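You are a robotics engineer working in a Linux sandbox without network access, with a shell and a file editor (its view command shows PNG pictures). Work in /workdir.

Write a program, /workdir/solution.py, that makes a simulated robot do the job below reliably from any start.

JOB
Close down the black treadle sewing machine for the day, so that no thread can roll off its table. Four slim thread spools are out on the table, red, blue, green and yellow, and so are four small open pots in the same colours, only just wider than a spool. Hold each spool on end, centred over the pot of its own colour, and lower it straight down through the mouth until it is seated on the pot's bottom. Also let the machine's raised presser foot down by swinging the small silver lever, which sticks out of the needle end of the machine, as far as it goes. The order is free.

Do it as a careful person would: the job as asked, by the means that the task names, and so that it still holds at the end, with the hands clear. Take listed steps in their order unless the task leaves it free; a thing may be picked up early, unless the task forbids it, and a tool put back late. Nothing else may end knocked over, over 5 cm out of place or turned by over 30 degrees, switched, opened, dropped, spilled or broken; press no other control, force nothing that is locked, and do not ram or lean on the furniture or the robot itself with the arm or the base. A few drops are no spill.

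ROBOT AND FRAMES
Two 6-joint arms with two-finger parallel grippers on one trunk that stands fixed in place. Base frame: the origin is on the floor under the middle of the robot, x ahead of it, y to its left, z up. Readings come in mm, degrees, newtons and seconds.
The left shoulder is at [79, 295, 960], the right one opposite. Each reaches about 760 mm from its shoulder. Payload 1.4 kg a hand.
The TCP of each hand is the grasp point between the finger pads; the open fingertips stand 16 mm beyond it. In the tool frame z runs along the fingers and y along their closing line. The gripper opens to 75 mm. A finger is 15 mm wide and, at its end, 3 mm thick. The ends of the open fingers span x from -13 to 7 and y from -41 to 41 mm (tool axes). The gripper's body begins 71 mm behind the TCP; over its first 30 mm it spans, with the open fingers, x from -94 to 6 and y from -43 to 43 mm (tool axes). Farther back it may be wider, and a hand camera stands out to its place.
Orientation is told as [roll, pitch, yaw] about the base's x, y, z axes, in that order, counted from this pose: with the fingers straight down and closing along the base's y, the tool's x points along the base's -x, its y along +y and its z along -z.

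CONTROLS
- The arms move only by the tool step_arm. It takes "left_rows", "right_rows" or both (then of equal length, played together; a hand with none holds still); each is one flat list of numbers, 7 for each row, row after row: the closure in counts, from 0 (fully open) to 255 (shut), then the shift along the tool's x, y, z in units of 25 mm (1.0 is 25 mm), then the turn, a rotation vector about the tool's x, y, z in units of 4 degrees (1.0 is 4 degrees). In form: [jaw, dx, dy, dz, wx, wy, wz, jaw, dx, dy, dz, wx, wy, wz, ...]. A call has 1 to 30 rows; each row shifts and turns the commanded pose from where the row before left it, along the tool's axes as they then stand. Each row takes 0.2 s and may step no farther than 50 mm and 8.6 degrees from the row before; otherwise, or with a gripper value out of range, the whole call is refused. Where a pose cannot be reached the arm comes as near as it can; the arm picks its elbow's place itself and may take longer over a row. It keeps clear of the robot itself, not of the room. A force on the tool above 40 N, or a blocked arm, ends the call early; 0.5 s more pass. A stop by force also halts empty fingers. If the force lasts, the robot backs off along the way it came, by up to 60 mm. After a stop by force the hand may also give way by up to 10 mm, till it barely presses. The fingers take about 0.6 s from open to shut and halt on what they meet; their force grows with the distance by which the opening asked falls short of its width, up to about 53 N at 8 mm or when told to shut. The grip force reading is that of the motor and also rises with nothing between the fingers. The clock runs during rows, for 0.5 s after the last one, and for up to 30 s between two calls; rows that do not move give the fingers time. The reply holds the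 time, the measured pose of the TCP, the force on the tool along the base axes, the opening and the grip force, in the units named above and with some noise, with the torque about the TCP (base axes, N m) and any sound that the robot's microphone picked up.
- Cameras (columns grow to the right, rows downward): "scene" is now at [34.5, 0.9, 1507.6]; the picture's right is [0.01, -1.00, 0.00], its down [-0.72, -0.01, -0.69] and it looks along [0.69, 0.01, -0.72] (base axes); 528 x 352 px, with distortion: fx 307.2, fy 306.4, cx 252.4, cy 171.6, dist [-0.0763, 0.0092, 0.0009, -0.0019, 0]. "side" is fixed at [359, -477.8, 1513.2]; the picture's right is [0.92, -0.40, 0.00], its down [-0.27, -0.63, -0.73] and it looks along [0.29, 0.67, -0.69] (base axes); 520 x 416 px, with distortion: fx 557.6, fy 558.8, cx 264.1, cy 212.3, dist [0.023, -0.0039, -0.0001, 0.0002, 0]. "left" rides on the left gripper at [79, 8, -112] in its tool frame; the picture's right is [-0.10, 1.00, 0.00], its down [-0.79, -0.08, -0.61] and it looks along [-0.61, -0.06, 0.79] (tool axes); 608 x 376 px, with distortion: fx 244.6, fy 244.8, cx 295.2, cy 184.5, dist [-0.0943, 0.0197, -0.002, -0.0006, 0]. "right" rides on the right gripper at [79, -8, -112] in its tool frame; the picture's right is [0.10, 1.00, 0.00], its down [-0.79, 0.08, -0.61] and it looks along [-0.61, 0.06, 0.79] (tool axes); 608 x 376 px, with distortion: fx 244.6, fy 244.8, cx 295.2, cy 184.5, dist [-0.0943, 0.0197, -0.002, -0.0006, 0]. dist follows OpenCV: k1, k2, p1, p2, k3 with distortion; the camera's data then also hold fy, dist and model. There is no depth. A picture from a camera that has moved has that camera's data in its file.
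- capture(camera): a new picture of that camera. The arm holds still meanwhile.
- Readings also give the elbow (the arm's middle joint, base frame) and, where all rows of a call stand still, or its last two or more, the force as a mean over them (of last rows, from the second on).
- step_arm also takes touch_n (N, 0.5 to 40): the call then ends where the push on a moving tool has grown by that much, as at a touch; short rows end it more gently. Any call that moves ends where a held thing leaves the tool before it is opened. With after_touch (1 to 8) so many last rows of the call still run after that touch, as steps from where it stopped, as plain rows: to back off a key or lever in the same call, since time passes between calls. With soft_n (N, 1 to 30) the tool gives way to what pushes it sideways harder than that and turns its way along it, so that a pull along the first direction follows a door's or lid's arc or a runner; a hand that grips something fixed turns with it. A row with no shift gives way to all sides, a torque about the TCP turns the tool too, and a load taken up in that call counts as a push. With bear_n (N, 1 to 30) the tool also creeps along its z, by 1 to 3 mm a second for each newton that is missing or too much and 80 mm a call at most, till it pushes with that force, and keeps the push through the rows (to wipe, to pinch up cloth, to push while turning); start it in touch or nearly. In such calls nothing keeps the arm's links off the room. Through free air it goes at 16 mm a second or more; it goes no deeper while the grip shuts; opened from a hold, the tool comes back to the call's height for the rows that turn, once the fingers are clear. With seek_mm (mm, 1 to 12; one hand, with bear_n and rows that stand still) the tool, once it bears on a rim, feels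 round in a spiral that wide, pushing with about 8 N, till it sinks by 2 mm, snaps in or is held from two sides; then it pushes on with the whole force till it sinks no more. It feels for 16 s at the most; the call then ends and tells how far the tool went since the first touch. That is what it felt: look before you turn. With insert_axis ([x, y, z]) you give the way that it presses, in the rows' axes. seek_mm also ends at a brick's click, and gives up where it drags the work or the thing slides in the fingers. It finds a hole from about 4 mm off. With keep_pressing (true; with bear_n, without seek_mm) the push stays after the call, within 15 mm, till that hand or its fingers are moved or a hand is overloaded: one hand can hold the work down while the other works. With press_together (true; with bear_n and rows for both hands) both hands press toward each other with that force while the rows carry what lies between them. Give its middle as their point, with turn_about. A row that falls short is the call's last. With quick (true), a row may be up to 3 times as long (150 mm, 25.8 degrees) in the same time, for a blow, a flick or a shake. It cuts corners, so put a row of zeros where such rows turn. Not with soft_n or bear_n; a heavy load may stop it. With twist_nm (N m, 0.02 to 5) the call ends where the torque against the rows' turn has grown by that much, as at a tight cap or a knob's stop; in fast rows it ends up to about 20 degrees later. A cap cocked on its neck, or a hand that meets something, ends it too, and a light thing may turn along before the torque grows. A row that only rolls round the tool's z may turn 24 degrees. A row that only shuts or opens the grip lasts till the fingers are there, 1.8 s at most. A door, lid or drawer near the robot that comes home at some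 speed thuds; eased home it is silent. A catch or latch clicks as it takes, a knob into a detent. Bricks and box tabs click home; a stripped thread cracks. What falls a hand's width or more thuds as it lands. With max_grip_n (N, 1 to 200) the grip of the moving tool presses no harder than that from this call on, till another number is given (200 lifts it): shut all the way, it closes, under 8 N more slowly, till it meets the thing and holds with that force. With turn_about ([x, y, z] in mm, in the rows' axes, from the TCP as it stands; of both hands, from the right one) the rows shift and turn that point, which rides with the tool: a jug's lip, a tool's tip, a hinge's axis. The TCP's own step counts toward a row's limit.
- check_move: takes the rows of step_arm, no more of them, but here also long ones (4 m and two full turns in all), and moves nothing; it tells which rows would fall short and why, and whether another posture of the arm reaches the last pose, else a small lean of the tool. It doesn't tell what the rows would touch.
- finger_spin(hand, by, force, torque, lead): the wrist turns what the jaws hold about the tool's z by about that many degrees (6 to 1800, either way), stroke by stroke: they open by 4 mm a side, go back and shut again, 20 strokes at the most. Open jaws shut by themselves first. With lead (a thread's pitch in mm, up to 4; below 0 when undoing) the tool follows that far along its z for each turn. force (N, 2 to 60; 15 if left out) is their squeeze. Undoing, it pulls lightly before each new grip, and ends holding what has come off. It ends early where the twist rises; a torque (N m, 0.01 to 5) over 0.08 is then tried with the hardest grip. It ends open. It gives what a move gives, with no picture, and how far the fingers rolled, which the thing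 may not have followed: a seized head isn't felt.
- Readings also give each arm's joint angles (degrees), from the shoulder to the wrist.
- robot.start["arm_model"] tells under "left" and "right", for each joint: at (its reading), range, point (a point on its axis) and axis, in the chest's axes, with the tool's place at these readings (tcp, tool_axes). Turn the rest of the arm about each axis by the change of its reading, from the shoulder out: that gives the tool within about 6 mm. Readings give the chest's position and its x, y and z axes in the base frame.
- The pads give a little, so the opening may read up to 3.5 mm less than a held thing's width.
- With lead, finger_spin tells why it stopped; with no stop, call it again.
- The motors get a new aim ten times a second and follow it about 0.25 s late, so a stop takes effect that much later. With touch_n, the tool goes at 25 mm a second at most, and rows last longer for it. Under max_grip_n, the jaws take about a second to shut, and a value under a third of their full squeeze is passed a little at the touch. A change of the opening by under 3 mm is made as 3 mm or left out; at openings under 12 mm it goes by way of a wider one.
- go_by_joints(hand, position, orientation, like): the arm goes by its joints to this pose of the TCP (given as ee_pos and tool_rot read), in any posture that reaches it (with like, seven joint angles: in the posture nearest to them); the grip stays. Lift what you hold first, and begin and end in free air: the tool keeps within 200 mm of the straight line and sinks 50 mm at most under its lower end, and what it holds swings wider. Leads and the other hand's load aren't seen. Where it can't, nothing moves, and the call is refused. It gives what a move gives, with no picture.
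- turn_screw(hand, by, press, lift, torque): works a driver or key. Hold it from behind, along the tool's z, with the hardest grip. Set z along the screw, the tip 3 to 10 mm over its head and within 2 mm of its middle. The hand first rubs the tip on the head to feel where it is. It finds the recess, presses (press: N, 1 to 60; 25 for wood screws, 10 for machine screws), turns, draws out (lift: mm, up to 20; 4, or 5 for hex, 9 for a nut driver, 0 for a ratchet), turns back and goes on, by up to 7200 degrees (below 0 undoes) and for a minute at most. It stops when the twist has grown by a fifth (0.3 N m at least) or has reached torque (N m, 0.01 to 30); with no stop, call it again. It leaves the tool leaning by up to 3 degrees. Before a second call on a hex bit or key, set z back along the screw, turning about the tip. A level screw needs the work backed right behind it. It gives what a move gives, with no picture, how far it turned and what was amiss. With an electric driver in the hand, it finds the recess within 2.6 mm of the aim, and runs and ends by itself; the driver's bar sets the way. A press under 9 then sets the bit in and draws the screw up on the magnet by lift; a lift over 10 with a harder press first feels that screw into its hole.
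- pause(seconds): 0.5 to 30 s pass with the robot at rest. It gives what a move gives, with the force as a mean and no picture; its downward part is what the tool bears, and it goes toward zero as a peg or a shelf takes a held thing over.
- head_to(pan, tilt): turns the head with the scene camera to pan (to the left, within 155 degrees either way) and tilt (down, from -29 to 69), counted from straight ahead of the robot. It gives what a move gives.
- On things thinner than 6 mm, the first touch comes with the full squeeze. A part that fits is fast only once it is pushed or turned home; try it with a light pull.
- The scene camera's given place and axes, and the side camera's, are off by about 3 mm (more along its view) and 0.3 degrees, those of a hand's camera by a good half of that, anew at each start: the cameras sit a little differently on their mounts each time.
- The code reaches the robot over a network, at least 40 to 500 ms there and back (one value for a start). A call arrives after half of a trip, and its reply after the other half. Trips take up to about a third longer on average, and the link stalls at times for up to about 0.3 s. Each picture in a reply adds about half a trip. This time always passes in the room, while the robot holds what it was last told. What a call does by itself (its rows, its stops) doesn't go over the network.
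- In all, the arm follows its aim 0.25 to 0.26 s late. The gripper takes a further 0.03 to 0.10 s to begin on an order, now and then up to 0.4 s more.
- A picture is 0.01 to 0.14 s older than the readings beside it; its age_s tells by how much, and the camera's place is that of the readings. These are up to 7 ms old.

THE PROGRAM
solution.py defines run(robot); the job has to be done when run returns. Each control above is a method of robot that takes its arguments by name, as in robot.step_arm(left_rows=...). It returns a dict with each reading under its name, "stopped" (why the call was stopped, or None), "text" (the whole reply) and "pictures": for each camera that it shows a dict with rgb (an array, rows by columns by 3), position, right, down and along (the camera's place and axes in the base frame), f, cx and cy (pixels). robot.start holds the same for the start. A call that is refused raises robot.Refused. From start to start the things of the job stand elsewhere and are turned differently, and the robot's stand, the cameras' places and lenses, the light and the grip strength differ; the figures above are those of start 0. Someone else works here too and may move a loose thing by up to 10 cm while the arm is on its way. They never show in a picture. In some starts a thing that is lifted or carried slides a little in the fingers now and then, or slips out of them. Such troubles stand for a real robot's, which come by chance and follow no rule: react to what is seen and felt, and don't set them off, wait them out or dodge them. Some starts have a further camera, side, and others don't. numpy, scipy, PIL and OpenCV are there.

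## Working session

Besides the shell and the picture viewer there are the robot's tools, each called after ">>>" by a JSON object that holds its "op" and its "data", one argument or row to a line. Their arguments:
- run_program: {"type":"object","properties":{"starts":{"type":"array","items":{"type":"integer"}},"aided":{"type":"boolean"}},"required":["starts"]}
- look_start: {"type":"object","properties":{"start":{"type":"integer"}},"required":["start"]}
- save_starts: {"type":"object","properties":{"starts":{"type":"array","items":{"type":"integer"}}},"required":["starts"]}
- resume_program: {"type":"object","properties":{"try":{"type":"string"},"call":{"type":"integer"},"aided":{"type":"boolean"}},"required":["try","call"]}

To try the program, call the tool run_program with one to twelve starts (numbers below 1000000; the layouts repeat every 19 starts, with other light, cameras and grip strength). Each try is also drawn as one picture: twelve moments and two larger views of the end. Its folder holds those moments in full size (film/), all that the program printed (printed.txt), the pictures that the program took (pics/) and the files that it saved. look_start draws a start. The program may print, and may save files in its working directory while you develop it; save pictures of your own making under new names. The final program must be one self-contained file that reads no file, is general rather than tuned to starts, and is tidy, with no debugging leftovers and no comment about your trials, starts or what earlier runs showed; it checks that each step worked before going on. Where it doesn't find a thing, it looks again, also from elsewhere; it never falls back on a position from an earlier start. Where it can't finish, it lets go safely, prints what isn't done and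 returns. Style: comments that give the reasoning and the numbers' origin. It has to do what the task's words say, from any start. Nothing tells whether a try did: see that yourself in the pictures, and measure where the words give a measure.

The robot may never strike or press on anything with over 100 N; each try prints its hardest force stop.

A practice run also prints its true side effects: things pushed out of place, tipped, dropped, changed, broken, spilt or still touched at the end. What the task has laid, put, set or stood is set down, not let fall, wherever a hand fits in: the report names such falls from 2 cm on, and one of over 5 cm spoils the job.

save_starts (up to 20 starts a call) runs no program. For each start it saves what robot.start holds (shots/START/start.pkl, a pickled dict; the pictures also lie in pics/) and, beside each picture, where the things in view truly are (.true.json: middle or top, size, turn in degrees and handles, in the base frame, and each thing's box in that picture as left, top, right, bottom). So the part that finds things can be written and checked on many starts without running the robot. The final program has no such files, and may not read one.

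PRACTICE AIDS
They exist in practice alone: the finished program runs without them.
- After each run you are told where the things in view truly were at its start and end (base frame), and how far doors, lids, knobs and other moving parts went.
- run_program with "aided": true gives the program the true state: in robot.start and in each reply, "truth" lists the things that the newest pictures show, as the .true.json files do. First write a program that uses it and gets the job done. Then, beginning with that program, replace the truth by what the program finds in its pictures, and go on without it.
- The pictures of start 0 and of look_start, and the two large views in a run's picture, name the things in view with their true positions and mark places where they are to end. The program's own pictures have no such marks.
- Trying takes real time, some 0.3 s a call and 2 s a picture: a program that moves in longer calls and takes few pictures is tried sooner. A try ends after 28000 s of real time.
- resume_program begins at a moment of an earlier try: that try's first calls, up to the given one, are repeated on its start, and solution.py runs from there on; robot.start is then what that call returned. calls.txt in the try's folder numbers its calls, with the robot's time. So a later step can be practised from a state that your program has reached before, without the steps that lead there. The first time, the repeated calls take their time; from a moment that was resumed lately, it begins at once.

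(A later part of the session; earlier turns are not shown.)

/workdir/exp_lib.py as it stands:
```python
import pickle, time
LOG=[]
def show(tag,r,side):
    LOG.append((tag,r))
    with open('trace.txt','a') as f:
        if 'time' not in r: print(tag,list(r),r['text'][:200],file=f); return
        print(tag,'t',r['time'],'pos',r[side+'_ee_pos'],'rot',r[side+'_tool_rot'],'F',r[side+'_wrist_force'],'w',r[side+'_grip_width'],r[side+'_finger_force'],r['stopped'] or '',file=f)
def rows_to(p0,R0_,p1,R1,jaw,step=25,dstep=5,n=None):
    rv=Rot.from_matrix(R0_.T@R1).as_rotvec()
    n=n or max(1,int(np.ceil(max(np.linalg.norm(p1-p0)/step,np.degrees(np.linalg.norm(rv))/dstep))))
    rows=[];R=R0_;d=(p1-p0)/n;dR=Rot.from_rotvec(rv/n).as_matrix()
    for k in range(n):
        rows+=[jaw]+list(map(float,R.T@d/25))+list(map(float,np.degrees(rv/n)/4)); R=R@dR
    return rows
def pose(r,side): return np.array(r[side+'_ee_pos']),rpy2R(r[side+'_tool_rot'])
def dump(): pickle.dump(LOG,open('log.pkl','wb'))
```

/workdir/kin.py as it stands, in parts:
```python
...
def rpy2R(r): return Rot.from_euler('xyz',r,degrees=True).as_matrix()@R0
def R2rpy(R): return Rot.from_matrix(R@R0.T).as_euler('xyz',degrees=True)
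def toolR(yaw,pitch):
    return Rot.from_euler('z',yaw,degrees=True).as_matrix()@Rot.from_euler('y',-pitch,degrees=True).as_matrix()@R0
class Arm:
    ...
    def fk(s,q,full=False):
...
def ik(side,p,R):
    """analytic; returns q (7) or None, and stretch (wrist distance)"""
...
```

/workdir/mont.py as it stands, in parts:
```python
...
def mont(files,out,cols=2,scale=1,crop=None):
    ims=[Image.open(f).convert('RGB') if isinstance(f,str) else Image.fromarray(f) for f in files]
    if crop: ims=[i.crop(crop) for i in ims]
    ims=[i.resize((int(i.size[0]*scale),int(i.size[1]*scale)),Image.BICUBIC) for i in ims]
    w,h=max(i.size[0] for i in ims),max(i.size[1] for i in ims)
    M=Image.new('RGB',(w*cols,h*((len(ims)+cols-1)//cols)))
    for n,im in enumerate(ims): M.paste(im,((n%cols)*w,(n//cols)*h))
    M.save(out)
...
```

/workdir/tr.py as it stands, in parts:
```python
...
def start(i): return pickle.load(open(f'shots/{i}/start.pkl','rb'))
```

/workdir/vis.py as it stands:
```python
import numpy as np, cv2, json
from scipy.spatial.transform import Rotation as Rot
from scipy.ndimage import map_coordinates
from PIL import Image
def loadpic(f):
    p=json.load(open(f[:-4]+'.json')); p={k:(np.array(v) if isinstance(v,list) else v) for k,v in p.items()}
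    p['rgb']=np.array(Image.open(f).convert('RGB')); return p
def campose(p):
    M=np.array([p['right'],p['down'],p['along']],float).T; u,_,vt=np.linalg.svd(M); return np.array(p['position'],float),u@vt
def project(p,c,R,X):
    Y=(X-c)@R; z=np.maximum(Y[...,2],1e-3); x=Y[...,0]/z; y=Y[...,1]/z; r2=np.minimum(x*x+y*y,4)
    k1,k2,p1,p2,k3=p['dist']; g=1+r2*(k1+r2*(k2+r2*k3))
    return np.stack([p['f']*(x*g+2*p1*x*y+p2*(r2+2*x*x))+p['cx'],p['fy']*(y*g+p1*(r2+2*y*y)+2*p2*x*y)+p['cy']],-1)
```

```bash
cd /workdir; cat >> vis.py <<'E'

COL=['red','blue','green','yellow']
SHAPE={'spool':np.array([[9.,2],[12.2,7],[12.2,49],[9,54]]),'pot':np.array([[15.,0],[16.7,3],[16.7,38]]),'core':np.array([[6.5,53],[6.5,56]])}
ANG=np.linspace(0,2*np.pi,24,endpoint=False)
def ramp(x,a,b): return np.clip((x-a)/(b-a),0,1)
def colour_maps(rgb):
    L=np.log(cv2.GaussianBlur(rgb.astype(np.float32),(0,0),0.6)+8)
    a=L[...,0]-L[...,1]; b=L[...,2]-L[...,1]
    return {'red':ramp(a,.25,.45)*ramp(a+b,.05,.25),'blue':ramp(b-a,.12,.3)*ramp(b,.03,.13),
            'green':ramp(-a,.05,.17)*ramp(-b,-.16,-.06),'yellow':ramp(-b,.33,.5)*ramp(-a,-.42,-.3)*ramp(a,-.12,-.02)}
def outline(p,c,R,base,axis,rings,step=2.):
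    u=np.cross(axis,[1,0,0] if abs(axis[0])<.9 else [0,1,0]); u/=np.linalg.norm(u); v=np.cross(axis,u)
    D=np.cos(ANG)[:,None]*u+np.sin(ANG)[:,None]*v
    P=(base+rings[:,1,None,None]*axis+rings[:,0,None,None]*D).reshape(-1,3)
    if ((P-c)@R[:,2]).min()<20: return None
    uv=project(p,c,R,P); idx=cv2.convexHull(uv.astype(np.float32),returnPoints=False)[:,0]; idx=np.append(idx,idx[0])
    e=np.diff(uv[idx],axis=0); l=np.linalg.norm(e,axis=1)+1e-9; s=np.append(0,np.cumsum(l))
    t=np.arange(0,s[-1],max(step,s[-1]/150)); k=np.searchsorted(s,t,'right')-1; w=((t-s[k])/l[k])[:,None]
    X=P[idx[k]]*(1-w)+P[idx[k+1]]*w
    n=np.stack([e[k,1],-e[k,0]],1)/l[k,None]
    return dict(X=X,uv=project(p,c,R,X),n=n,poly=uv[idx[:-1]],i0=idx[k],i1=idx[k+1],w=w,depth=np.linalg.norm(P.mean(0)-c))
def find_edges(img,member,uv,n,L):
    t=np.arange(-L-4,L+4.01,.5); Q=uv[:,None]+t[None,:,None]*n[:,None]
    mx,my=Q[...,0].astype(np.float32),Q[...,1].astype(np.float32)
    I=cv2.remap(img,mx,my,cv2.INTER_LINEAR,borderMode=cv2.BORDER_REPLICATE); m=cv2.remap(member,mx,my,cv2.INTER_LINEAR,borderMode=cv2.BORDER_REPLICATE)
    k=np.arange(8,len(t)-8); cs=np.cumsum(m,1)
    ins=(cs[:,k-2]-cs[:,k-7])/5; out=(cs[:,k+6]-cs[:,k+1])/5
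    g=np.zeros(m.shape,np.float32); g[:,1:-1]=np.linalg.norm(I[:,2:]-I[:,:-2],axis=2)
    peak=(g[:,k]>=g[:,k-1])&(g[:,k]>g[:,k+1])
    q=np.clip(ins-out,0,1); sc=q*np.sqrt(g[:,k])*peak; j=sc.argmax(1); r=np.arange(len(uv)); kk=k[j]
    a,b,c=g[r,kk-1],g[r,kk],g[r,kk+1]; d=t[kk]+.25*(a-c)/np.minimum(a-2*b+c,-1e-6)
    return d,np.where(sc[r,j]>0,q[r,j],0)
def measure(p,c,R,objs,L):
    """objs: list of (colour,kind,base,axis)"""
    H,W=p['rgb'].shape[:2]; O=[outline(p,c,R,o[2],o[3],SHAPE[o[1]]) for o in objs]; out=[]
    for i,(o,S) in enumerate(zip(objs,O)):
        if S is None: continue
        uv=S['uv']; ok=(uv[:,0]>4)&(uv[:,0]<W-5)&(uv[:,1]>4)&(uv[:,1]<H-5)
        if ok.sum()<8: continue
        hide=np.zeros((H,W),np.uint8)
        for j,T in enumerate(O):
            if j!=i and T is not None and (T['depth']<S['depth'] or objs[j][0]==o[0]): cv2.fillConvexPoly(hide,np.clip(T['poly'],-3000,3000).round().astype(np.int32),1)
        hide=cv2.dilate(hide,np.ones((5,5),np.uint8))
        if o[1]=='spool':
            C=outline(p,c,R,o[2],o[3],SHAPE['core']); pl=C['poly'].round().astype(np.int32); cv2.fillConvexPoly(hide,pl,1); cv2.polylines(hide,[pl],True,1,3)
        ij=np.clip(uv.round().astype(int),0,[W-1,H-1]); ok&=hide[ij[:,1],ij[:,0]]==0
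        if ok.sum()<5: continue
        d,q=find_edges(p['img'],p['maps'][o[0]],uv[ok],S['n'][ok],L); g=q>.35
        out.append(dict(i=i,X=S['X'][ok][g],n=S['n'][ok][g],e=(uv[ok]+d[:,None]*S['n'][ok])[g],d=d[g],tot=ok.sum(),i0=S['i0'][ok][g],i1=S['i1'][ok][g],w=S['w'][ok][g]))
    return out
def prep(p):
    p['maps']={k:v.astype(np.float32) for k,v in colour_maps(p['rgb']).items()}; p['img']=cv2.GaussianBlur(p['rgb'].astype(np.float32),(0,0),.7); return p
def coarse(p,c,R,objs,rng=45):
    H,W=p['rgb'].shape[:2]; best=None
    for roll in (-4,-2,0,2,4):
        Rr=R@Rot.from_rotvec([0,0,np.radians(roll)]).as_matrix(); tot=0
        for col in COL:
            m=np.zeros((H+2*rng,W+2*rng),np.float32)
            for o in objs:
                if o[0]!=col: continue
                S=outline(p,c,Rr,o[2],o[3],SHAPE[o[1]])
                if S is None: continue
                t=np.zeros_like(m); cv2.fillConvexPoly(t,np.clip(S['poly']+rng,-3000,3000).round().astype(np.int32),1)
                m+=(t-cv2.GaussianBlur(t,(0,0),5))/np.sqrt(cv2.contourArea(S['poly'].astype(np.float32))+50)
            tot=tot+cv2.matchTemplate(m,p['maps'][col],cv2.TM_CCORR)
        j=np.unravel_index(tot.argmax(),tot.shape)
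        if best is None or tot[j]>best[0]: best=(tot[j],Rr,rng-j[1],rng-j[0])
    _,Rr,du,dv=best
    return Rr@Rot.from_rotvec([dv/p['f']*.85,-du/p['f']*.85,0]).as_matrix()
def fitpose(p,objs):
    c0,R0=campose(p); c=c0.copy(); R=coarse(p,c0,R0,objs)
    for L in (14,14,10,8,6,4,3,2,2,2):
        M=measure(p,c,R,objs,L)
        if not M: return None
        X=np.vstack([m['X'] for m in M]); n=np.vstack([m['n'] for m in M]); e=np.vstack([m['e'] for m in M])
        for it in range(3):
            def res(x): return ((project(p,c+x[:3],Rot.from_rotvec(x[3:]).as_matrix()@R,X)-e)*n).sum(1)
            r=res(np.zeros(6)); J=np.stack([(res(np.eye(6)[k]*1e-5)-r)/1e-5 for k in range(6)],1)
            w=1/(1+(r/(L*.35))**2)/1.0
            Pi=np.diag([1/15**2]*3+[1/.07**2]*3); x0=np.r_[c-c0,Rot.from_matrix(R@R0.T).as_rotvec()]
            Hs=J.T@(J*w[:,None])+Pi; dx=-np.linalg.solve(Hs,J.T@(w*r)+Pi@x0); c=c+dx[:3]; R=Rot.from_rotvec(dx[3:]).as_matrix()@R
    return c,R,M,np.sqrt(np.diag(np.linalg.inv(Hs))),np.median(abs(r)),sum(len(m['d']) for m in M)/sum(m['tot'] for m in M)
def draw(p,c,R,objs,M=None,s=2):
    im=cv2.resize(p['rgb'],None,fx=s,fy=s,interpolation=cv2.INTER_CUBIC)
    for o in objs:
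        S=outline(p,c,R,o[2],o[3],SHAPE[o[1]])
        if S is not None: cv2.polylines(im,[np.clip((S['poly']+.5)*s-.5,-5000,5000).round().astype(np.int32)],True,(255,0,255),1)
    for m in M or []:
        for e in m['e']: cv2.circle(im,tuple(((e+.5)*s-.5).round().astype(int).tolist()),1,(0,255,255),-1)
    return im[::-1,::-1]
E
cat > an2.py <<'E'
from vis import *; from tr import *; from kin import *; import glob,re,pickle,sys; from mont import mont
np.set_printoptions(precision=1,suppress=True,linewidth=200)
def objects(i):
    T=json.load(open(f'shots/{i}/pics/000_side.true.json'))['things']; O=[]
    for kind,name in (('spool','thread spool'),('pot','bead pot')):
        L=[t['centre'] for t in T if t['name']==name]; assert len(L)==4
        O+=[(COL[k],kind,np.array([c[0],c[1],760.]),np.array([0,0,1.])) for k,c in enumerate(L)]
    return O
if __name__=='__main__':
  out=[]; ims=[]
  for i in (0,4):
    O=objects(i); F=sorted(glob.glob(f'runs/004_start{i}/pics/*.png'))[5:]
    A=[l for l in open(f'runs/004_start{i}/trace.txt') if l.startswith('at ')]
    for f,l in zip(F,A):
        side=l.split()[1]; v=[np.array(eval(x)) for x in re.findall(r'\[[^]]*\]',l)]
        p=prep(loadpic(f)); c,R,M,sd,med,fr=fitpose(p,O); c0,R0_=campose(p)
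        q,_=ik(side,v[0],rpy2R(v[1])); Rt=rpy2R(v[1])
        out.append((i,side,f,q,v[0],Rt,c,R,M,sd))
        tcp=c+R@R0_.T@(v[0]-c0)
        print(i,side[0],q[[0,1,3,4,5,6]].round(),'dTCP',tcp-v[0],'rot(tool)',Rt.T@np.degrees(Rot.from_matrix(R@R0_.T).as_rotvec()),'%.2f %.2f'%(med,fr),len(M))
        ims.append(draw(p,c,R,O,M)[330:])
  pickle.dump(out,open('an2.pkl','wb')); mont([ims[k] for k in (0,17,33,48)],'v/a.png',1,1)
E
python3 an2.py
```

```text
0 l [ 36.  40.  92.  -3. 111.  16.] dTCP [-5.7  0.2 -0.4] rot(tool) [1.1 0.3 0.1] 0.39 0.74 5
0 l [ 34.  47.  65.  30. 106.  19.] dTCP [-4.5 -0.2  0.2] rot(tool) [0.8 0.3 0.1] 0.46 0.76 4
0 l [ 28.  47.  68.  27.  79. -13.] dTCP [-3.5  2.5  0.1] rot(tool) [ 0.8 -0.   0. ] 0.29 0.62 4
0 l [ 33.  54.  52.  42. 103.  20.] dTCP [-3.2  2.5  0.2] rot(tool) [ 0.6  0.2 -0. ] 0.31 0.68 4
0 l [ 27.  29.  89.  46.  86. -15.] dTCP [-1.9  0.6  2.4] rot(tool) [ 0.9 -0.4 -0.1] 0.35 0.58 8
0 l [ 21.  10. 127.  -0.  72. -19.] dTCP [-3.9  1.6  1.9] rot(tool) [ 0.7 -0.5  0.3] 0.32 0.66 8
0 l [ 13.  11. 132. -10.  69. -19.] dTCP [-2.4  1.3  2.6] rot(tool) [ 0.8 -0.5  0.1] 0.39 0.74 8
0 l [27. 29. 91. 44. 94. 14.] dTCP [-1.1  1.8  2.9] rot(tool) [ 1.2  0.3 -0.5] 0.35 0.59 8
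0 l [ 35.  25. 105.  11. 110.  22.] dTCP [-1.9  1.9  0.1] rot(tool) [ 1.3  0.5 -0.2] 0.39 0.64 8
0 l [ 20.  53.  52.  43.  78. -20.] dTCP [-2.2  2.5  1. ] rot(tool) [ 1.  -0.4  0.1] 0.36 0.58 5
0 l [ 20.  26. 100.  33.  90.  -1.] dTCP [-2.4  1.6  2.4] rot(tool) [ 0.9 -0.2 -0.2] 0.32 0.53 8
0 l [ 32.  16. 118.  13. 106.  22.] dTCP [-2.   1.4  1.6] rot(tool) [ 1.4  0.5 -0.2] 0.39 0.71 8
0 l [20. 30. 88. 47. 89. -4.] dTCP [-1.7  1.1  2.7] rot(tool) [ 1.2 -0.2 -0.3] 0.29 0.51 8
0 l [32. 30. 97. 20. 98. 12.] dTCP [-2.1  1.3  0.6] rot(tool) [ 1.7  0.3 -0.5] 0.44 0.54 8
0 r [ 28.  57.  45.  47.  77. -21.] dTCP [ 0.9  5.5 -2.2] rot(tool) [ 2.6  1.8 -1.7] 0.41 0.79 8
0 r [48. 56. 53. 36. 85. -7.] dTCP [-0.6  5.9 -3.9] rot(tool) [ 2.4  1.5 -2. ] 0.45 0.75 5
0 r [48. 52. 64. 26. 85. -6.] dTCP [-0.7  5.8 -3.6] rot(tool) [ 2.4  1.4 -2. ] 0.38 0.77 5
0 r [18. 47. 73. 11. 97.  5.] dTCP [ 1.   6.2 -1.3] rot(tool) [ 2.6  0.3 -1.6] 0.36 0.78 4
0 r [ 35.  41.  91.  -4. 106.  12.] dTCP [-1.4  4.7 -0.1] rot(tool) [ 1.8 -0.4 -1.7] 0.41 0.71 6
0 r [ 45.  48.  66.  25.  73. -18.] dTCP [-1.   5.8 -3.7] rot(tool) [ 2.5  1.2 -1.7] 0.21 0.76 4
0 r [ 52.  43.  87.  -1. 101.   8.] dTCP [ 1.   4.1 -2.4] rot(tool) [ 2.6  0.3 -1.9] 0.36 0.80 6
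0 r [ 27.  53.  54.  39.  75. -22.] dTCP [ 2.2  4.  -2.4] rot(tool) [ 2.6  1.8 -1.5] 0.39 0.80 8
0 r [33. 43. 79. 13. 99.  8.] dTCP [0.6 1.6 0.3] rot(tool) [ 1.6  0.3 -1.5] 0.55 0.71 7
0 r [ 46.  32. 105. -10.  86.  -2.] dTCP [-0.2  4.7 -1.2] rot(tool) [ 2.2  0.9 -1.6] 0.36 0.77 6
0 r [44. 59. 43. 41. 94.  5.] dTCP [-1.   6.6 -1.6] rot(tool) [ 2.5 -0.2 -1.8] 0.26 0.70 5
0 r [35. 57. 60. 13. 92.  2.] dTCP [ 0.1  3.8 -2.6] rot(tool) [ 2.7  0.5 -1.6] 0.50 0.71 4
0 r [49. 39. 79. 23. 96.  8.] dTCP [-0.7  6.2 -0.8] rot(tool) [ 2.5  0.3 -2. ] 0.39 0.81 7
0 r [ 39.  47.  61.  43.  84. -11.] dTCP [ 1.5  4.2 -0.9] rot(tool) [ 2.8  1.3 -1.6] 0.37 0.79 7
4 l [ 29.  42.  67.  55.  85. -15.] dTCP [-0.2  0.4 -1.5] rot(tool) [ 0.5 -0.9  0.8] 0.37 0.71 8
4 l [ 24.  22. 112.   3.  72. -18.] dTCP [-1.7  0.4 -0.1] rot(tool) [ 0.2 -0.8  1.1] 0.34 0.70 7
4 l [ 18.  28. 107.  -3.  70. -18.] dTCP [-1.7  1.6  0.4] rot(tool) [ 0.1 -0.9  1. ] 0.31 0.71 7
4 l [30. 43. 69. 52. 94. 14.] dTCP [-0.6  1.4 -0.4] rot(tool) [ 0.7 -0.2  0.6] 0.35 0.53 8
4 l [ 40.  47.  67.  26. 109.  22.] dTCP [-0.6  0.5 -1.8] rot(tool) [0.8 0.2 0.6] 0.46 0.77 7
4 l [23. 47. 63. 47. 90. -0.] dTCP [ 0.7  2.6 -2.3] rot(tool) [ 0.5 -0.9  0.5] 0.32 0.56 8
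4 l [ 34.  27. 101.  17. 106.  22.] dTCP [-1.6  1.8 -0.3] rot(tool) [0.8 0.  0.5] 0.43 0.77 8
4 l [37. 55. 53. 38. 99. 13.] dTCP [ 0.9  2.8 -2.1] rot(tool) [ 0.6 -0.1  0.3] 0.41 0.73 7
4 l [24. 35. 89. 20. 95.  7.] dTCP [-0.5  2.4 -1.7] rot(tool) [ 0.6 -0.6  0.6] 0.31 0.67 8
4 l [24. 33. 96. 13. 95.  6.] dTCP [-0.4  2.5 -1.5] rot(tool) [ 0.6 -0.6  0.6] 0.35 0.70 8
4 l [ 31.  67.  41.  19.  74. -11.] dTCP [ 0.6  2.9 -2.8] rot(tool) [ 0.3 -0.6  1.3] 0.46 0.72 4
4 l [ 28.  31.  97.  12. 107.  19.] dTCP [-1.4  0.9 -1.5] rot(tool) [ 1.  -0.2  0.7] 0.37 0.76 8
4 l [24. 48. 58. 53. 97. 18.] dTCP [-0.4  0.4 -1.5] rot(tool) [ 0.9 -0.4  0.7] 0.31 0.69 8
4 l [ 20.  27. 113. -12.  79.  -8.] dTCP [-1.8  0.3  0.2] rot(tool) [ 0.4 -0.8  1.1] 0.34 0.69 7
4 r [ 16.  57.  48.  42.  75. -22.] dTCP [ 2.7 -3.  -4.5] rot(tool) [ 0.7  3.1 -4.3] 0.38 0.85 8
4 r [22. 46. 74. 16. 99.  9.] dTCP [-0.1 -3.8 -5.6] rot(tool) [ 1.9  2.2 -5.6] 0.51 0.88 6
4 r [ 40.  33. 104.  -9.  86.  -2.] dTCP [ 4.5 -5.7 -8.3] rot(tool) [ 1.4  3.3 -4.9] 0.51 0.88 6
4 r [42. 39. 80. 23. 96.  8.] dTCP [ 5.3 -8.3 -3.4] rot(tool) [ 1.9  3.  -5.1] 0.45 0.83 7
4 r [ 26.  46.  64.  41.  84. -11.] dTCP [ 4.2 -6.3 -1.6] rot(tool) [ 1.4  3.3 -4.5] 0.47 0.85 8
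4 r [ 43.  62.  40.  44. 105.  21.] dTCP [ 1.9 -6.  -5.4] rot(tool) [ 2.6  2.  -5.8] 0.37 0.82 8
4 r [21. 42. 86. -0. 99.  6.] dTCP [ 0.5 -5.3 -6.4] rot(tool) [ 1.7  2.3 -5.4] 0.54 0.84 6
4 r [ 43.  41.  74.  29. 100.  15.] dTCP [ 4.1 -8.2 -3.2] rot(tool) [ 2.1  2.5 -5.5] 0.50 0.82 8
4 r [39. 61. 41. 42. 86. -6.] dTCP [ 4.  -6.3 -6. ] rot(tool) [ 1.5  3.  -4.7] 0.52 0.80 4
4 r [ 45.  40.  83.  18. 106.  19.] dTCP [ 3.2 -8.2 -4.6] rot(tool) [ 2.4  2.1 -5.8] 0.53 0.82 8
4 r [28. 47. 62. 42. 95.  9.] dTCP [ 2.8 -6.5 -1.1] rot(tool) [ 2.4  2.4 -5. ] 0.49 0.79 8
4 r [ 27.  59.  40.  61.  84. -17.] dTCP [ 2.9 -3.4 -0.5] rot(tool) [ 1.1  3.6 -4.6] 0.51 0.76 8
4 r [ 17.  53.  56.  34.  81. -13.] dTCP [ 2.6 -5.1 -5.1] rot(tool) [ 1.1  3.1 -4.4] 0.38 0.82 8
4 r [ 31.  51.  70.   8. 105.  12.] dTCP [ 0.5 -2.7 -8.1] rot(tool) [ 2.2  2.5 -5.9] 0.50 0.85 6
```

View /workdir/v/a.png

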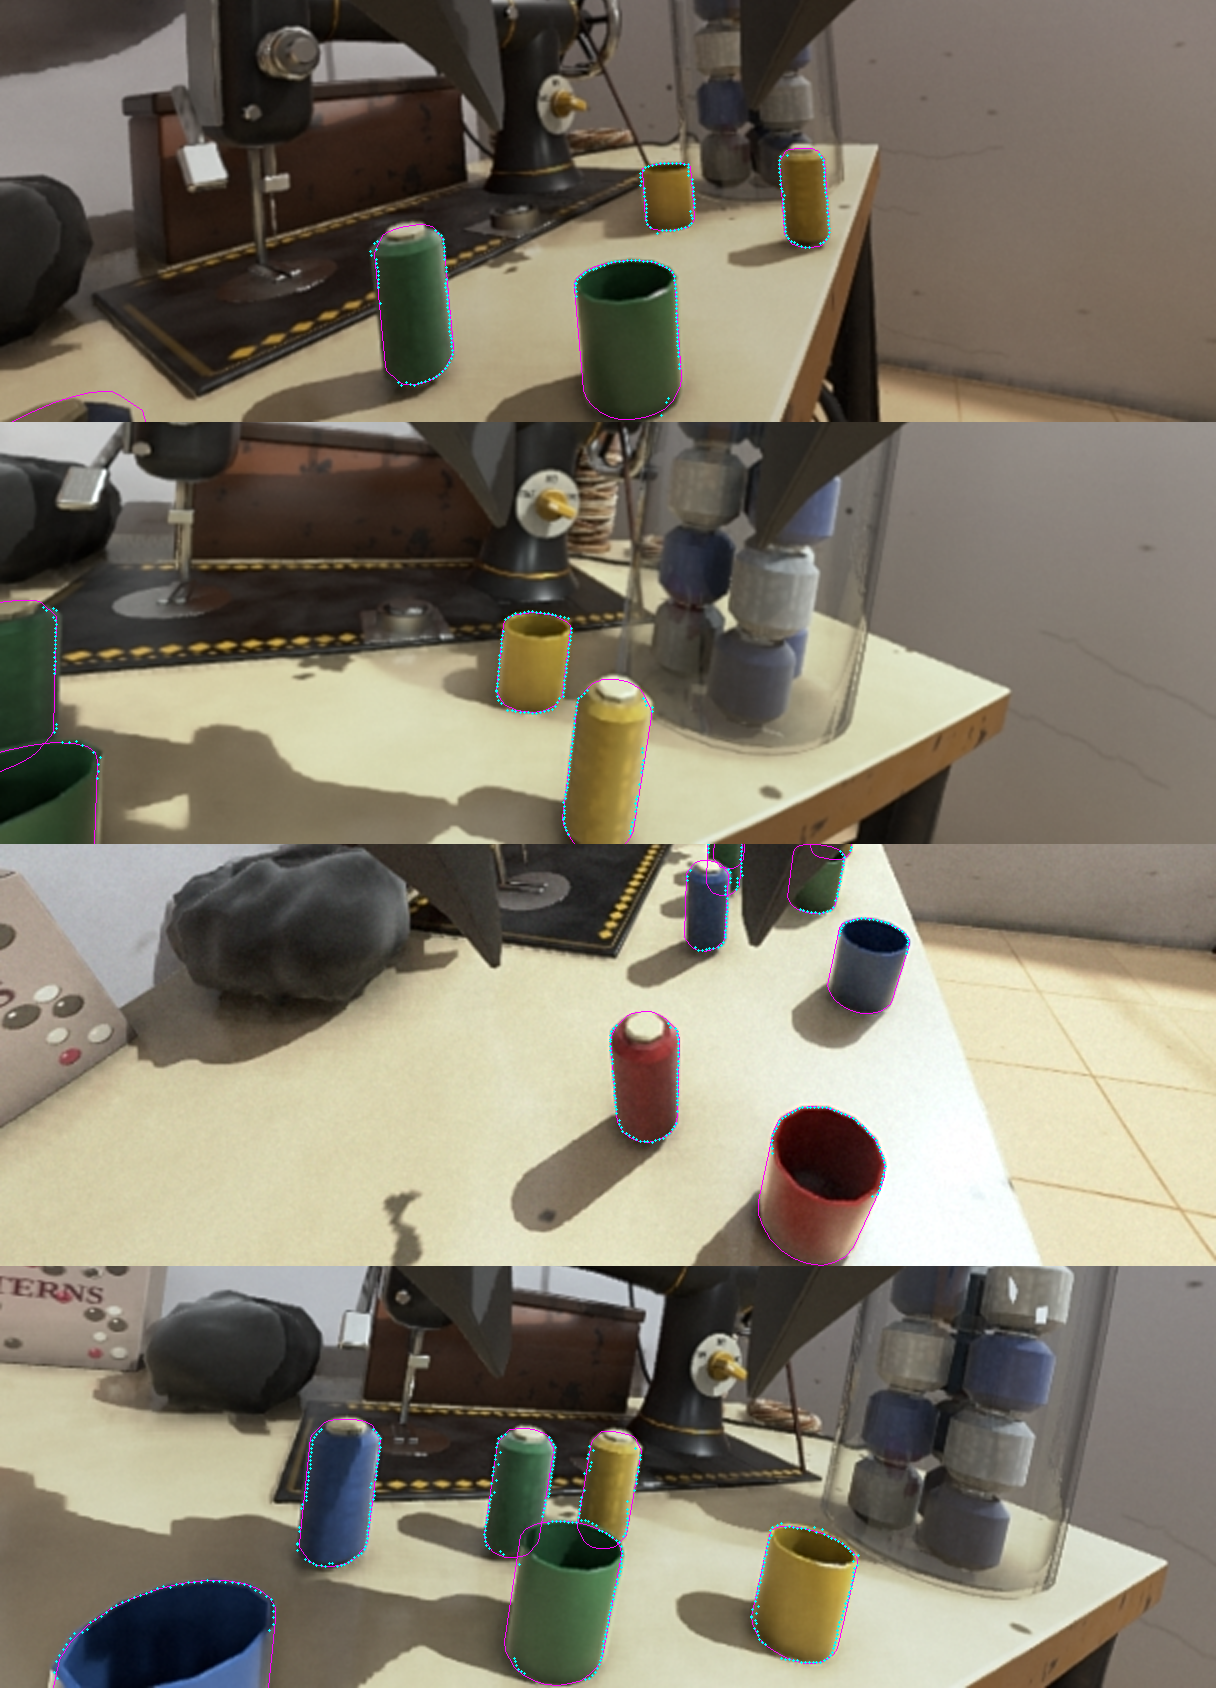

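```bash
cd /workdir; cat > an3.py <<'E'
from vis import *; from tr import *; from kin import *; import pickle
from scipy.optimize import least_squares
np.set_printoptions(precision=2,suppress=True,linewidth=200)
D=pickle.load(open('an2.pkl','rb')); K=[0,1,3,4,5,6]
for i in (0,4):
  for side in ('left','right'):
    A=Arm(start(i),side); S=[d for d in D if d[0]==i and d[1]==side]; P=[loadpic(d[2]) for d in S]
    pre=[]
    for d,p in zip(S,P):
        q=d[3]; t,Rt,pts=A.fk(q,True); J=[]
        for k in K:
            e=np.zeros(7); e[k]=1e-3; t2,R2=A.fk(q+e); J.append(np.r_[(t2-t)/1e-3,Rot.from_matrix(R2@Rt.T).as_rotvec()/1e-3])
        J=np.array(J).T; X=np.vstack([m['X'] for m in d[8]]); n=np.vstack([m['n'] for m in d[8]]); e=np.vstack([m['e'] for m in d[8]])
        com=t-150*Rt[:,2]-44*Rt[:,0]; tau=np.array([(J[2,k]+np.cross(J[3:,k],com-t)[2]) for k in range(6)])*57.3/1000
        pre.append((J,X,n,e,d[4],d[5],campose(p),tau,d[6],d[7]))
    for name,use in (('joints',(1,0,0)),('mount',(0,1,0)),('both',(1,1,0)),('both+sag',(1,1,1))):
        def cam(x,z):
            J,X,n,e,t,Rt,(c,R),tau=z[:8]
            tw=J@(use[0]*x[:6]+use[2]*x[12:18]*tau)+use[1]*np.r_[Rt@x[6:9],Rt@np.radians(x[9:12])]
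            dR=Rot.from_rotvec(tw[3:]).as_matrix(); return t+tw[:3]+dR@(c-t),dR@R
        def res(x): return np.concatenate([((project(p,*cam(x,z),z[1])-z[3])*z[2]).sum(1)*.3 for p,z in zip(P,pre)]+[x/([3]*12+[5]*6)*.3])
        o=least_squares(res,np.zeros(18),loss='soft_l1',f_scale=.2)
        dp=np.array([cam(o.x,z)[0]-z[8] for z in pre]); dr=np.array([np.degrees(Rot.from_matrix(cam(o.x,z)[1]@z[9].T).as_rotvec()) for z in pre])
        print(i,side,name.ljust(9),'med px %.2f'%(np.median(abs(o.fun))/.3),'rms',dp.std(0),dr.std(0),'x',o.x[:6]*use[0],o.x[6:12]*use[1],o.x[12:] if use[2] else '')
E
python3 an3.py
```

```text
0 left joints    med px 1.03 rms [1.45 0.9  0.81] [0.29 0.17 0.16] x [-0.43 -0.05 -0.17  0.49 -1.25 -0.27] [0. 0. 0. 0. 0. 0.] 
0 left mount     med px 0.98 rms [1.39 0.89 0.75] [0.26 0.5  0.11] x [0. 0. 0. 0. 0. 0.] [ 1.93  0.64 -2.72  1.28 -0.12 -0.33] 
0 left both      med px 0.71 rms [1.51 0.84 0.64] [0.39 0.45 0.11] x [-0.01  0.7  -0.8   0.89 -0.7  -0.47] [-0.03  2.07 -4.01  0.62 -0.88 -0.75] 
0 left both+sag  med px 0.68 rms [1.38 0.79 0.71] [0.38 0.45 0.12] x [-0.02  0.37 -0.01  0.82 -0.64 -0.41] [-1.78  1.85 -4.93  0.67 -1.08 -0.67] [ -0.    -0.81   1.4    4.42 -35.42   0.03]
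0 right joints    med px 1.17 rms [0.91 1.53 1.01] [0.36 0.27 0.27] x [ 1.3   0.43 -0.07 -0.74  3.17 -0.65] [0. 0. 0. 0. 0. 0.] 
0 right mount     med px 1.49 rms [2.02 1.93 1.51] [0.7  0.43 0.28] x [0. 0. 0. 0. 0. 0.] [-0.4   3.69  3.93  2.72  0.06 -1.76] 
0 right both      med px 1.12 rms [0.98 1.56 1.15] [0.33 0.26 0.27] x [ 0.76  0.93 -0.19 -1.18  2.18  0.11] [-2.06  2.41 -3.09  0.74  0.73 -1.22] 
0 right both+sag  med px 1.04 rms [0.97 1.42 1.16] [0.33 0.3  0.23] x [ 0.85  0.19 -0.96 -1.04  2.63  0.19] [-2.65  2.73  1.88  0.37  0.15 -1.22] [   0.     -0.15   -2.95  -17.16 -119.87   -0.  ]
4 left joints    med px 0.88 rms [0.35 0.72 0.94] [0.1  0.19 0.2 ] x [-0.66 -0.14  0.78 -0.94 -1.57 -0.92] [0. 0. 0. 0. 0. 0.] 
4 left mount     med px 1.16 rms [1.3  0.83 1.19] [0.13 0.51 0.16] x [0. 0. 0. 0. 0. 0.] [ 1.58  1.63  0.14  0.87 -0.4   0.6 ] 
4 left both      med px 0.86 rms [0.62 0.81 0.81] [0.18 0.27 0.2 ] x [-0.51  0.3   0.37 -0.66 -1.43 -0.79] [-0.55  1.13 -2.03  0.05 -0.44  0.01] 
4 left both+sag  med px 0.82 rms [0.58 0.82 0.91] [0.1  0.2  0.18] x [-0.51 -2.2   3.26 -1.47 -1.42 -0.83] [-0.57  0.92  1.87 -0.09 -0.27  0.11] [  0.    -3.41   6.71 -10.32 -62.72  -0.  ]
4 right joints    med px 1.57 rms [1.11 1.42 1.79] [0.33 0.13 0.16] x [ 0.41  0.22  0.2   0.68  2.21 -4.28] [0. 0. 0. 0. 0. 0.] 
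4 right mount     med px 2.04 rms [1.61 2.23 1.73] [0.36 0.51 0.17] x [0. 0. 0. 0. 0. 0.] [ 6.98 -5.98 -0.31  1.74  0.36 -4.71] 
4 right both      med px 1.35 rms [1.81 1.53 1.59] [0.44 0.44 0.12] x [ 1.42  1.18 -0.5   1.08  3.92 -3.1 ] [-4.35 -7.4  -4.07 -1.6  -0.09 -0.37] 
4 right both+sag  med px 1.20 rms [1.21 1.82 1.7 ] [0.35 0.37 0.21] x [ 1.33  3.22 -2.51  2.6   3.76 -3.25] [-7.03 -6.32 -0.9  -1.26 -0.9  -0.37] [  -0.      3.79   -2.9   -13.19 -167.8     0.02]
```

```bash
cd /workdir
cat > e3.py <<'E'
def go(robot,side,p,R):
    try: r=robot.go_by_joints(hand=side,position=list(map(float,p)),orientation=list(map(float,R2rpy(R))))
    except robot.Refused as e: print('refused',side,p,e); return
    show('go',r,side); return r
def snap(robot,cam,tag):
    r=robot.step_arm(left_rows=[0]*7); show('at '+tag,r,'left'); r=robot.capture(camera=cam); show('pic '+tag,r,cam)
def run(robot):
    park={'left':([250,480,1050],toolR(20,30)),'right':([300,-330,1000],toolR(0,45))}
    for s in park: go(robot,s,*park[s])
    r=robot.head_to(pan=0,tilt=50); snap(robot,'scene','scene')
    for p,R in (([520,200,900],toolR(-10,55)),([590,200,900],toolR(0,50)),([560,120,900],toolR(15,55)),([590,270,900],toolR(-35,55)),([540,170,950],toolR(0,35))):
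        go(robot,'left',p,R); snap(robot,'left','lever')
    go(robot,'left',*park['left'])
    for p,R in (([520,0,890],toolR(50,55)),([560,60,890],toolR(45,55))):
        go(robot,'right',p,R); snap(robot,'right','lever')
    go(robot,'right',[330,-200,1050],toolR(0,0))
    go(robot,'left',[330,0,1100],toolR(-80,55)); snap(robot,'left','hand')
    go(robot,'right',[330,-200,1050],toolR(-70,0)); snap(robot,'left','hand')
    go(robot,'right',[330,-200,1050],toolR(80,0)); snap(robot,'left','hand')
    dump()
E
cat kin.py exp_lib.py e3.py > solution.py
```

```text
(no output)
```

>>> {"op": "run_program", "data": {
  "starts": [0],
  "aided": true
}}

```text
start 0: the program ran to its end; ended at 30 s after 37 calls; force stops 0; side effects: none; picture: runs/005_start0/film.png
truly, at the start (base frame, mm): thread spool middle [457.0, 155.0, 788.0], turned -41.0 degrees; bead pot middle [434.0, 107.0, 779.0], turned -101.0 degrees; thread spool middle [509.0, 122.0, 788.0], turned -67.0 degrees; bead pot middle [484.0, 57.0, 779.0], turned 20.0 degrees; thread spool middle [601.0, 78.0, 788.0], turned 122.0 degrees; bead pot middle [569.0, 5.0, 779.0], turned -110.0 degrees; thread spool middle [655.0, -121.0, 788.0], turned -65.0 degrees; bead pot middle [731.0, -64.0, 779.0], turned -143.0 degrees; treadle machine foot lever middle [687.0, 194.0, 847.0], turned to 50.0 degrees (shut 0.0, open 50.0); red sash middle [254.0, 347.0, 727.0], its own corners [[176.0, 344.0, 605.0], [292.0, 226.0, 761.0], [386.0, 294.0, 762.0], [258.0, 421.0, 627.0]], 54% lying open; tied bundle middle [436.0, 461.0, 798.0], turned -45.0 degrees; treadle machine needle bar middle [718.0, 173.0, 881.0], slid to 0.0 (shut 0.0, open 28.0); rag ball middle [709.0, 328.0,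 799.0], turned -45.0 degrees
truly, at the end (base frame, mm): thread spool middle [457.0, 155.0, 788.0], turned -41.0 degrees; bead pot middle [434.0, 107.0, 779.0], turned -101.0 degrees; thread spool middle [509.0, 122.0, 788.0], turned -67.0 degrees; bead pot middle [484.0, 57.0, 779.0], turned 20.0 degrees; thread spool middle [601.0, 78.0, 788.0], turned 122.0 degrees; bead pot middle [569.0, 5.0, 779.0], turned -110.0 degrees; thread spool middle [655.0, -121.0, 788.0], turned -65.0 degrees; bead pot middle [731.0, -64.0, 779.0], turned -143.0 degrees; treadle machine foot lever middle [687.0, 194.0, 847.0], turned to 50.0 degrees (shut 0.0, open 50.0); treadle machine needle bar middle [718.0, 173.0, 881.0], slid to 0.0 (shut 0.0, open 28.0); treadle machine presser foot middle [728.0, 184.0, 787.0], slid to 11.5 (shut 0.0, open 12.0); bobbin middle [767.0, 39.0, 771.0], turned -45.0 degrees; thread cop middle [778.0, -135.0, 921.0], turned -45.0 degrees; thread cop middle [782.0, -135.0, 876.0], turned -45.0 degrees; thread cop middle [786.0, -135.0, 831.0], turned -45.0 degrees; thread cop middle [759.0, -179.0, 876.0], turned -45.0 degrees
truly, parts that move: treadle machine foot lever turns from 0 (shut) to 50 (open) degrees: 50 at the start, 50 to 50 on the way, 50 at the end; treadle machine needle bar slides from 0 (shut) to 28 (open) mm: 0 at the start, 0 to 0 on the way, 0 at the end; treadle machine presser foot slides from 0 (shut) to 12 (open) mm: 11.5 at the start, 11.5 to 11.5 on the way, 11.5 at the end; treadle machine stitch dial turns from 0 (shut) to 140 (open) degrees: 0 at the start, 0 to 0 on the way, 0 at the end
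refused right [330, -200, 1050] it found no way there; nothing moved
refused right [330, -200, 1050] it found no way there; nothing moved
refused right [330, -200, 1050] it found no way there; nothing moved
```

```bash
cd /workdir; python3 - <<'E'
import glob; from mont import mont; from PIL import Image; import numpy as np
from kin import *
print(ik('right',np.array([330,-200,1050.]),toolR(0,0)),ik('right',np.array([400,-60,1000.]),toolR(0,0)))
f=sorted(glob.glob('runs/005_start0/pics/*.png'))[5:]
A=lambda x:np.array(Image.open(x))[::-1,::-1]
mont([A(x) for x in f[:8]]+[A(f[-1])],'v/a.png',3,1)
E
```

```text
(array([17.6651862 , 15.12334532,  0.        , 71.21048461, 93.66617007,
       90.        , 17.6651862 ]), np.float64(452.7456207612171)) (array([ 32.00538321,  54.54942242,   0.        ,  18.90666948,
       106.5439081 ,  90.        ,  32.00538321]), np.float64(515.7198039889988))
```

View /workdir/v/a.png

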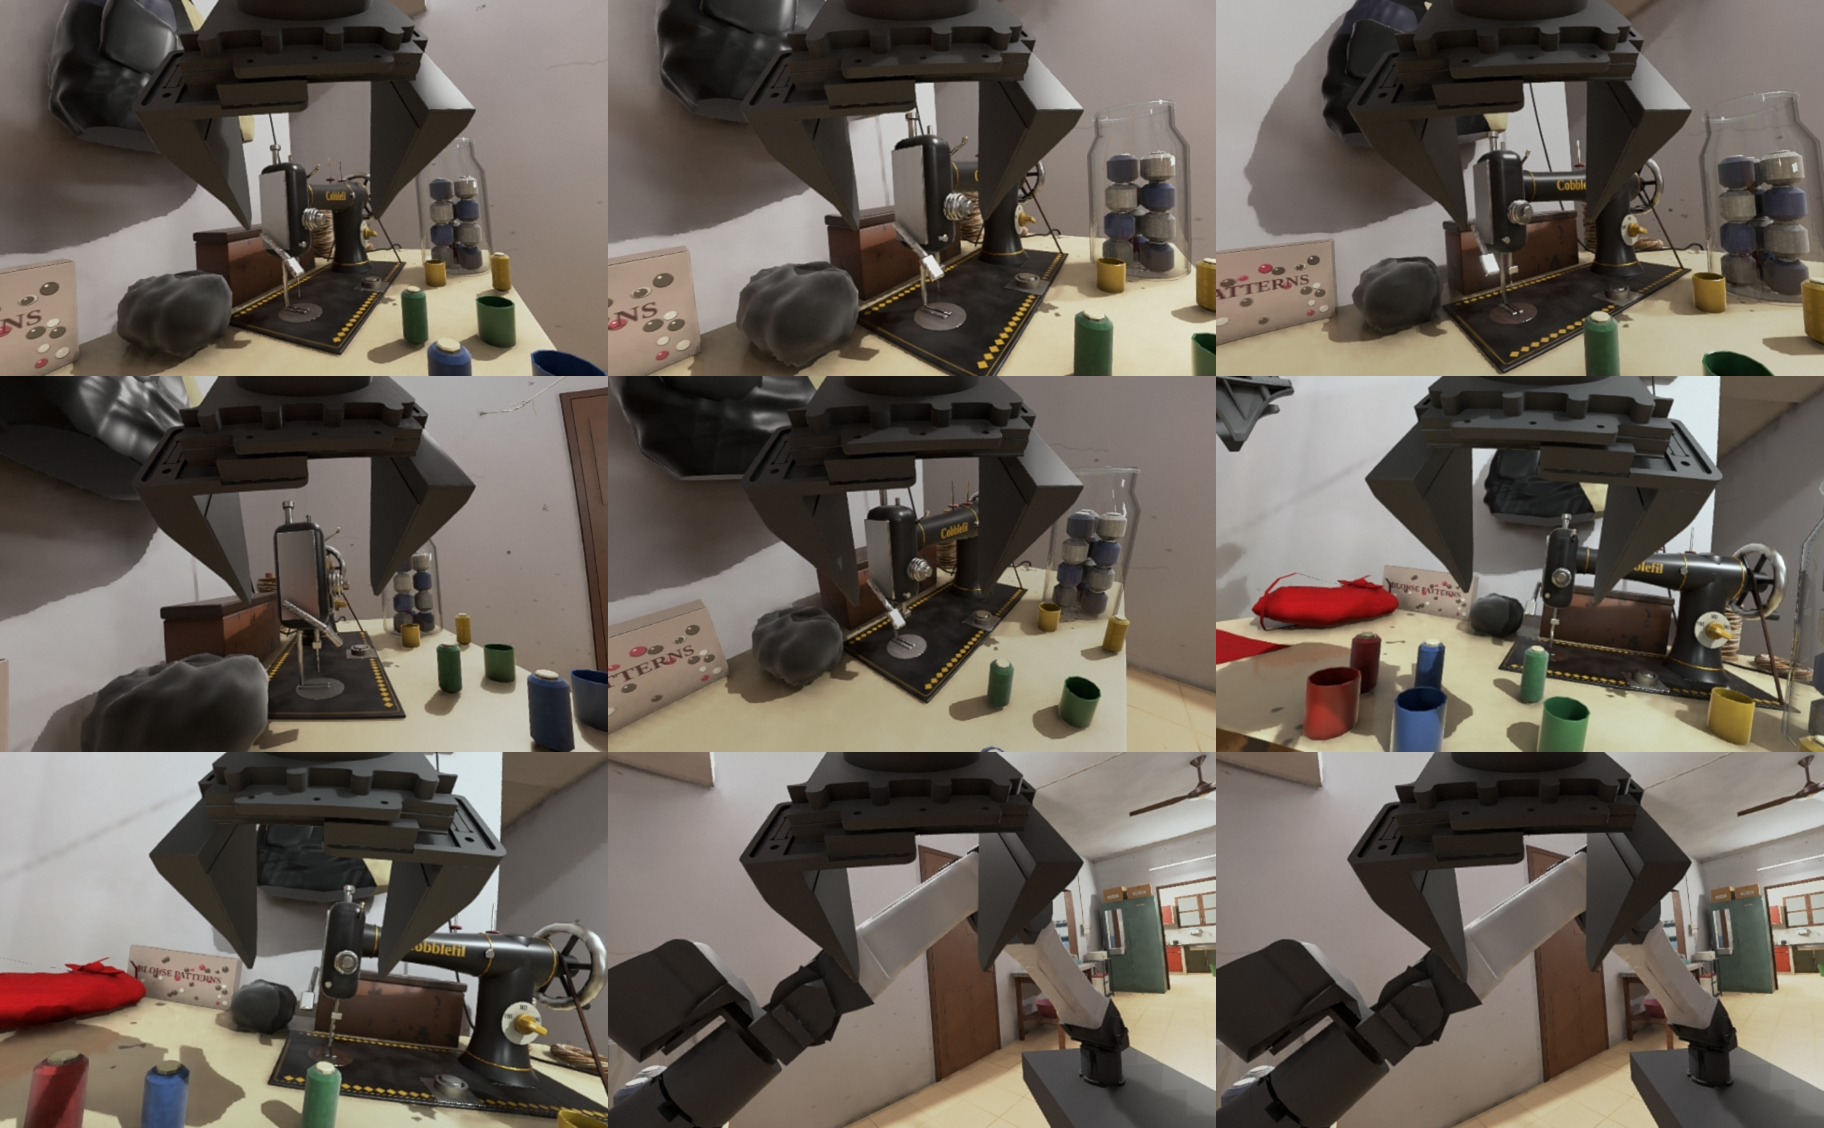

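```bash
cd /workdir; cat > an4.py <<'E'
from an2 import *
O=objects(0); F=sorted(glob.glob('runs/005_start0/pics/*.png'))[4:12]
piv=np.array([716,218,0.]); U=np.array([1,-1,0])/2**.5; Wd=np.array([1,1,0])/2**.5; Z=np.array([0,0,1.])
cams=[]
for f in F:
    p=prep(loadpic(f)); 
    if 'scene' in f: c,R=campose(p)
    else: c,R=fitpose(p,O)[:2]
    cams.append((p,c,R))
pickle.dump(cams,open('an4.pkl','wb'))
def rect(k,fn,ar,br,s,tick=20):
    p,c,R=cams[k]; a,b=np.meshgrid(np.arange(ar[0],ar[1],1/s),np.arange(br[1],br[0],-1/s))
    uv=project(p,c,R,fn(a[...,None],b[...,None])).astype(np.float32); im=cv2.remap(p['rgb'],uv[...,0],uv[...,1],cv2.INTER_CUBIC)
    im=(255*(im/255.)**.7).astype(np.uint8)
    for x in range(-400,1200,tick):
        if ar[0]<=x<ar[1]: X=int((x-ar[0])*s); cv2.line(im,(X,0),(X,8),(0,255,255)); cv2.putText(im,str(x),(X-8,20),0,.33,(0,255,255))
        if br[0]<=x<br[1]: Y=int((br[1]-x)*s); cv2.line(im,(0,Y),(8,Y),(0,255,255)); cv2.putText(im,str(x),(10,Y+4),0,.33,(0,255,255))
        for y in range(-400,1200,tick):
            if ar[0]<=x<ar[1] and br[0]<=y<br[1]: cv2.circle(im,(int((x-ar[0])*s),int((br[1]-y)*s)),1,(255,0,255),-1)
    return im
if __name__=='__main__':
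  top=lambda z:(lambda a,b:piv+a*U+b*Wd+z*Z)
  mont([rect(0,top(763),(-100,420),(-300,120),1.6,40),rect(5,top(763),(-60,200),(-140,70),3.2),
      rect(4,lambda a,b:piv-a*Wd+b*Z-3*U,(-60,140),(760,1000),3),rect(7,lambda a,b:piv+a*U+b*Z-50*Wd,(-60,220),(760,1000),3)],'v/a.png',2,1)
E
python3 an4.py
```

```text
(no output)
```

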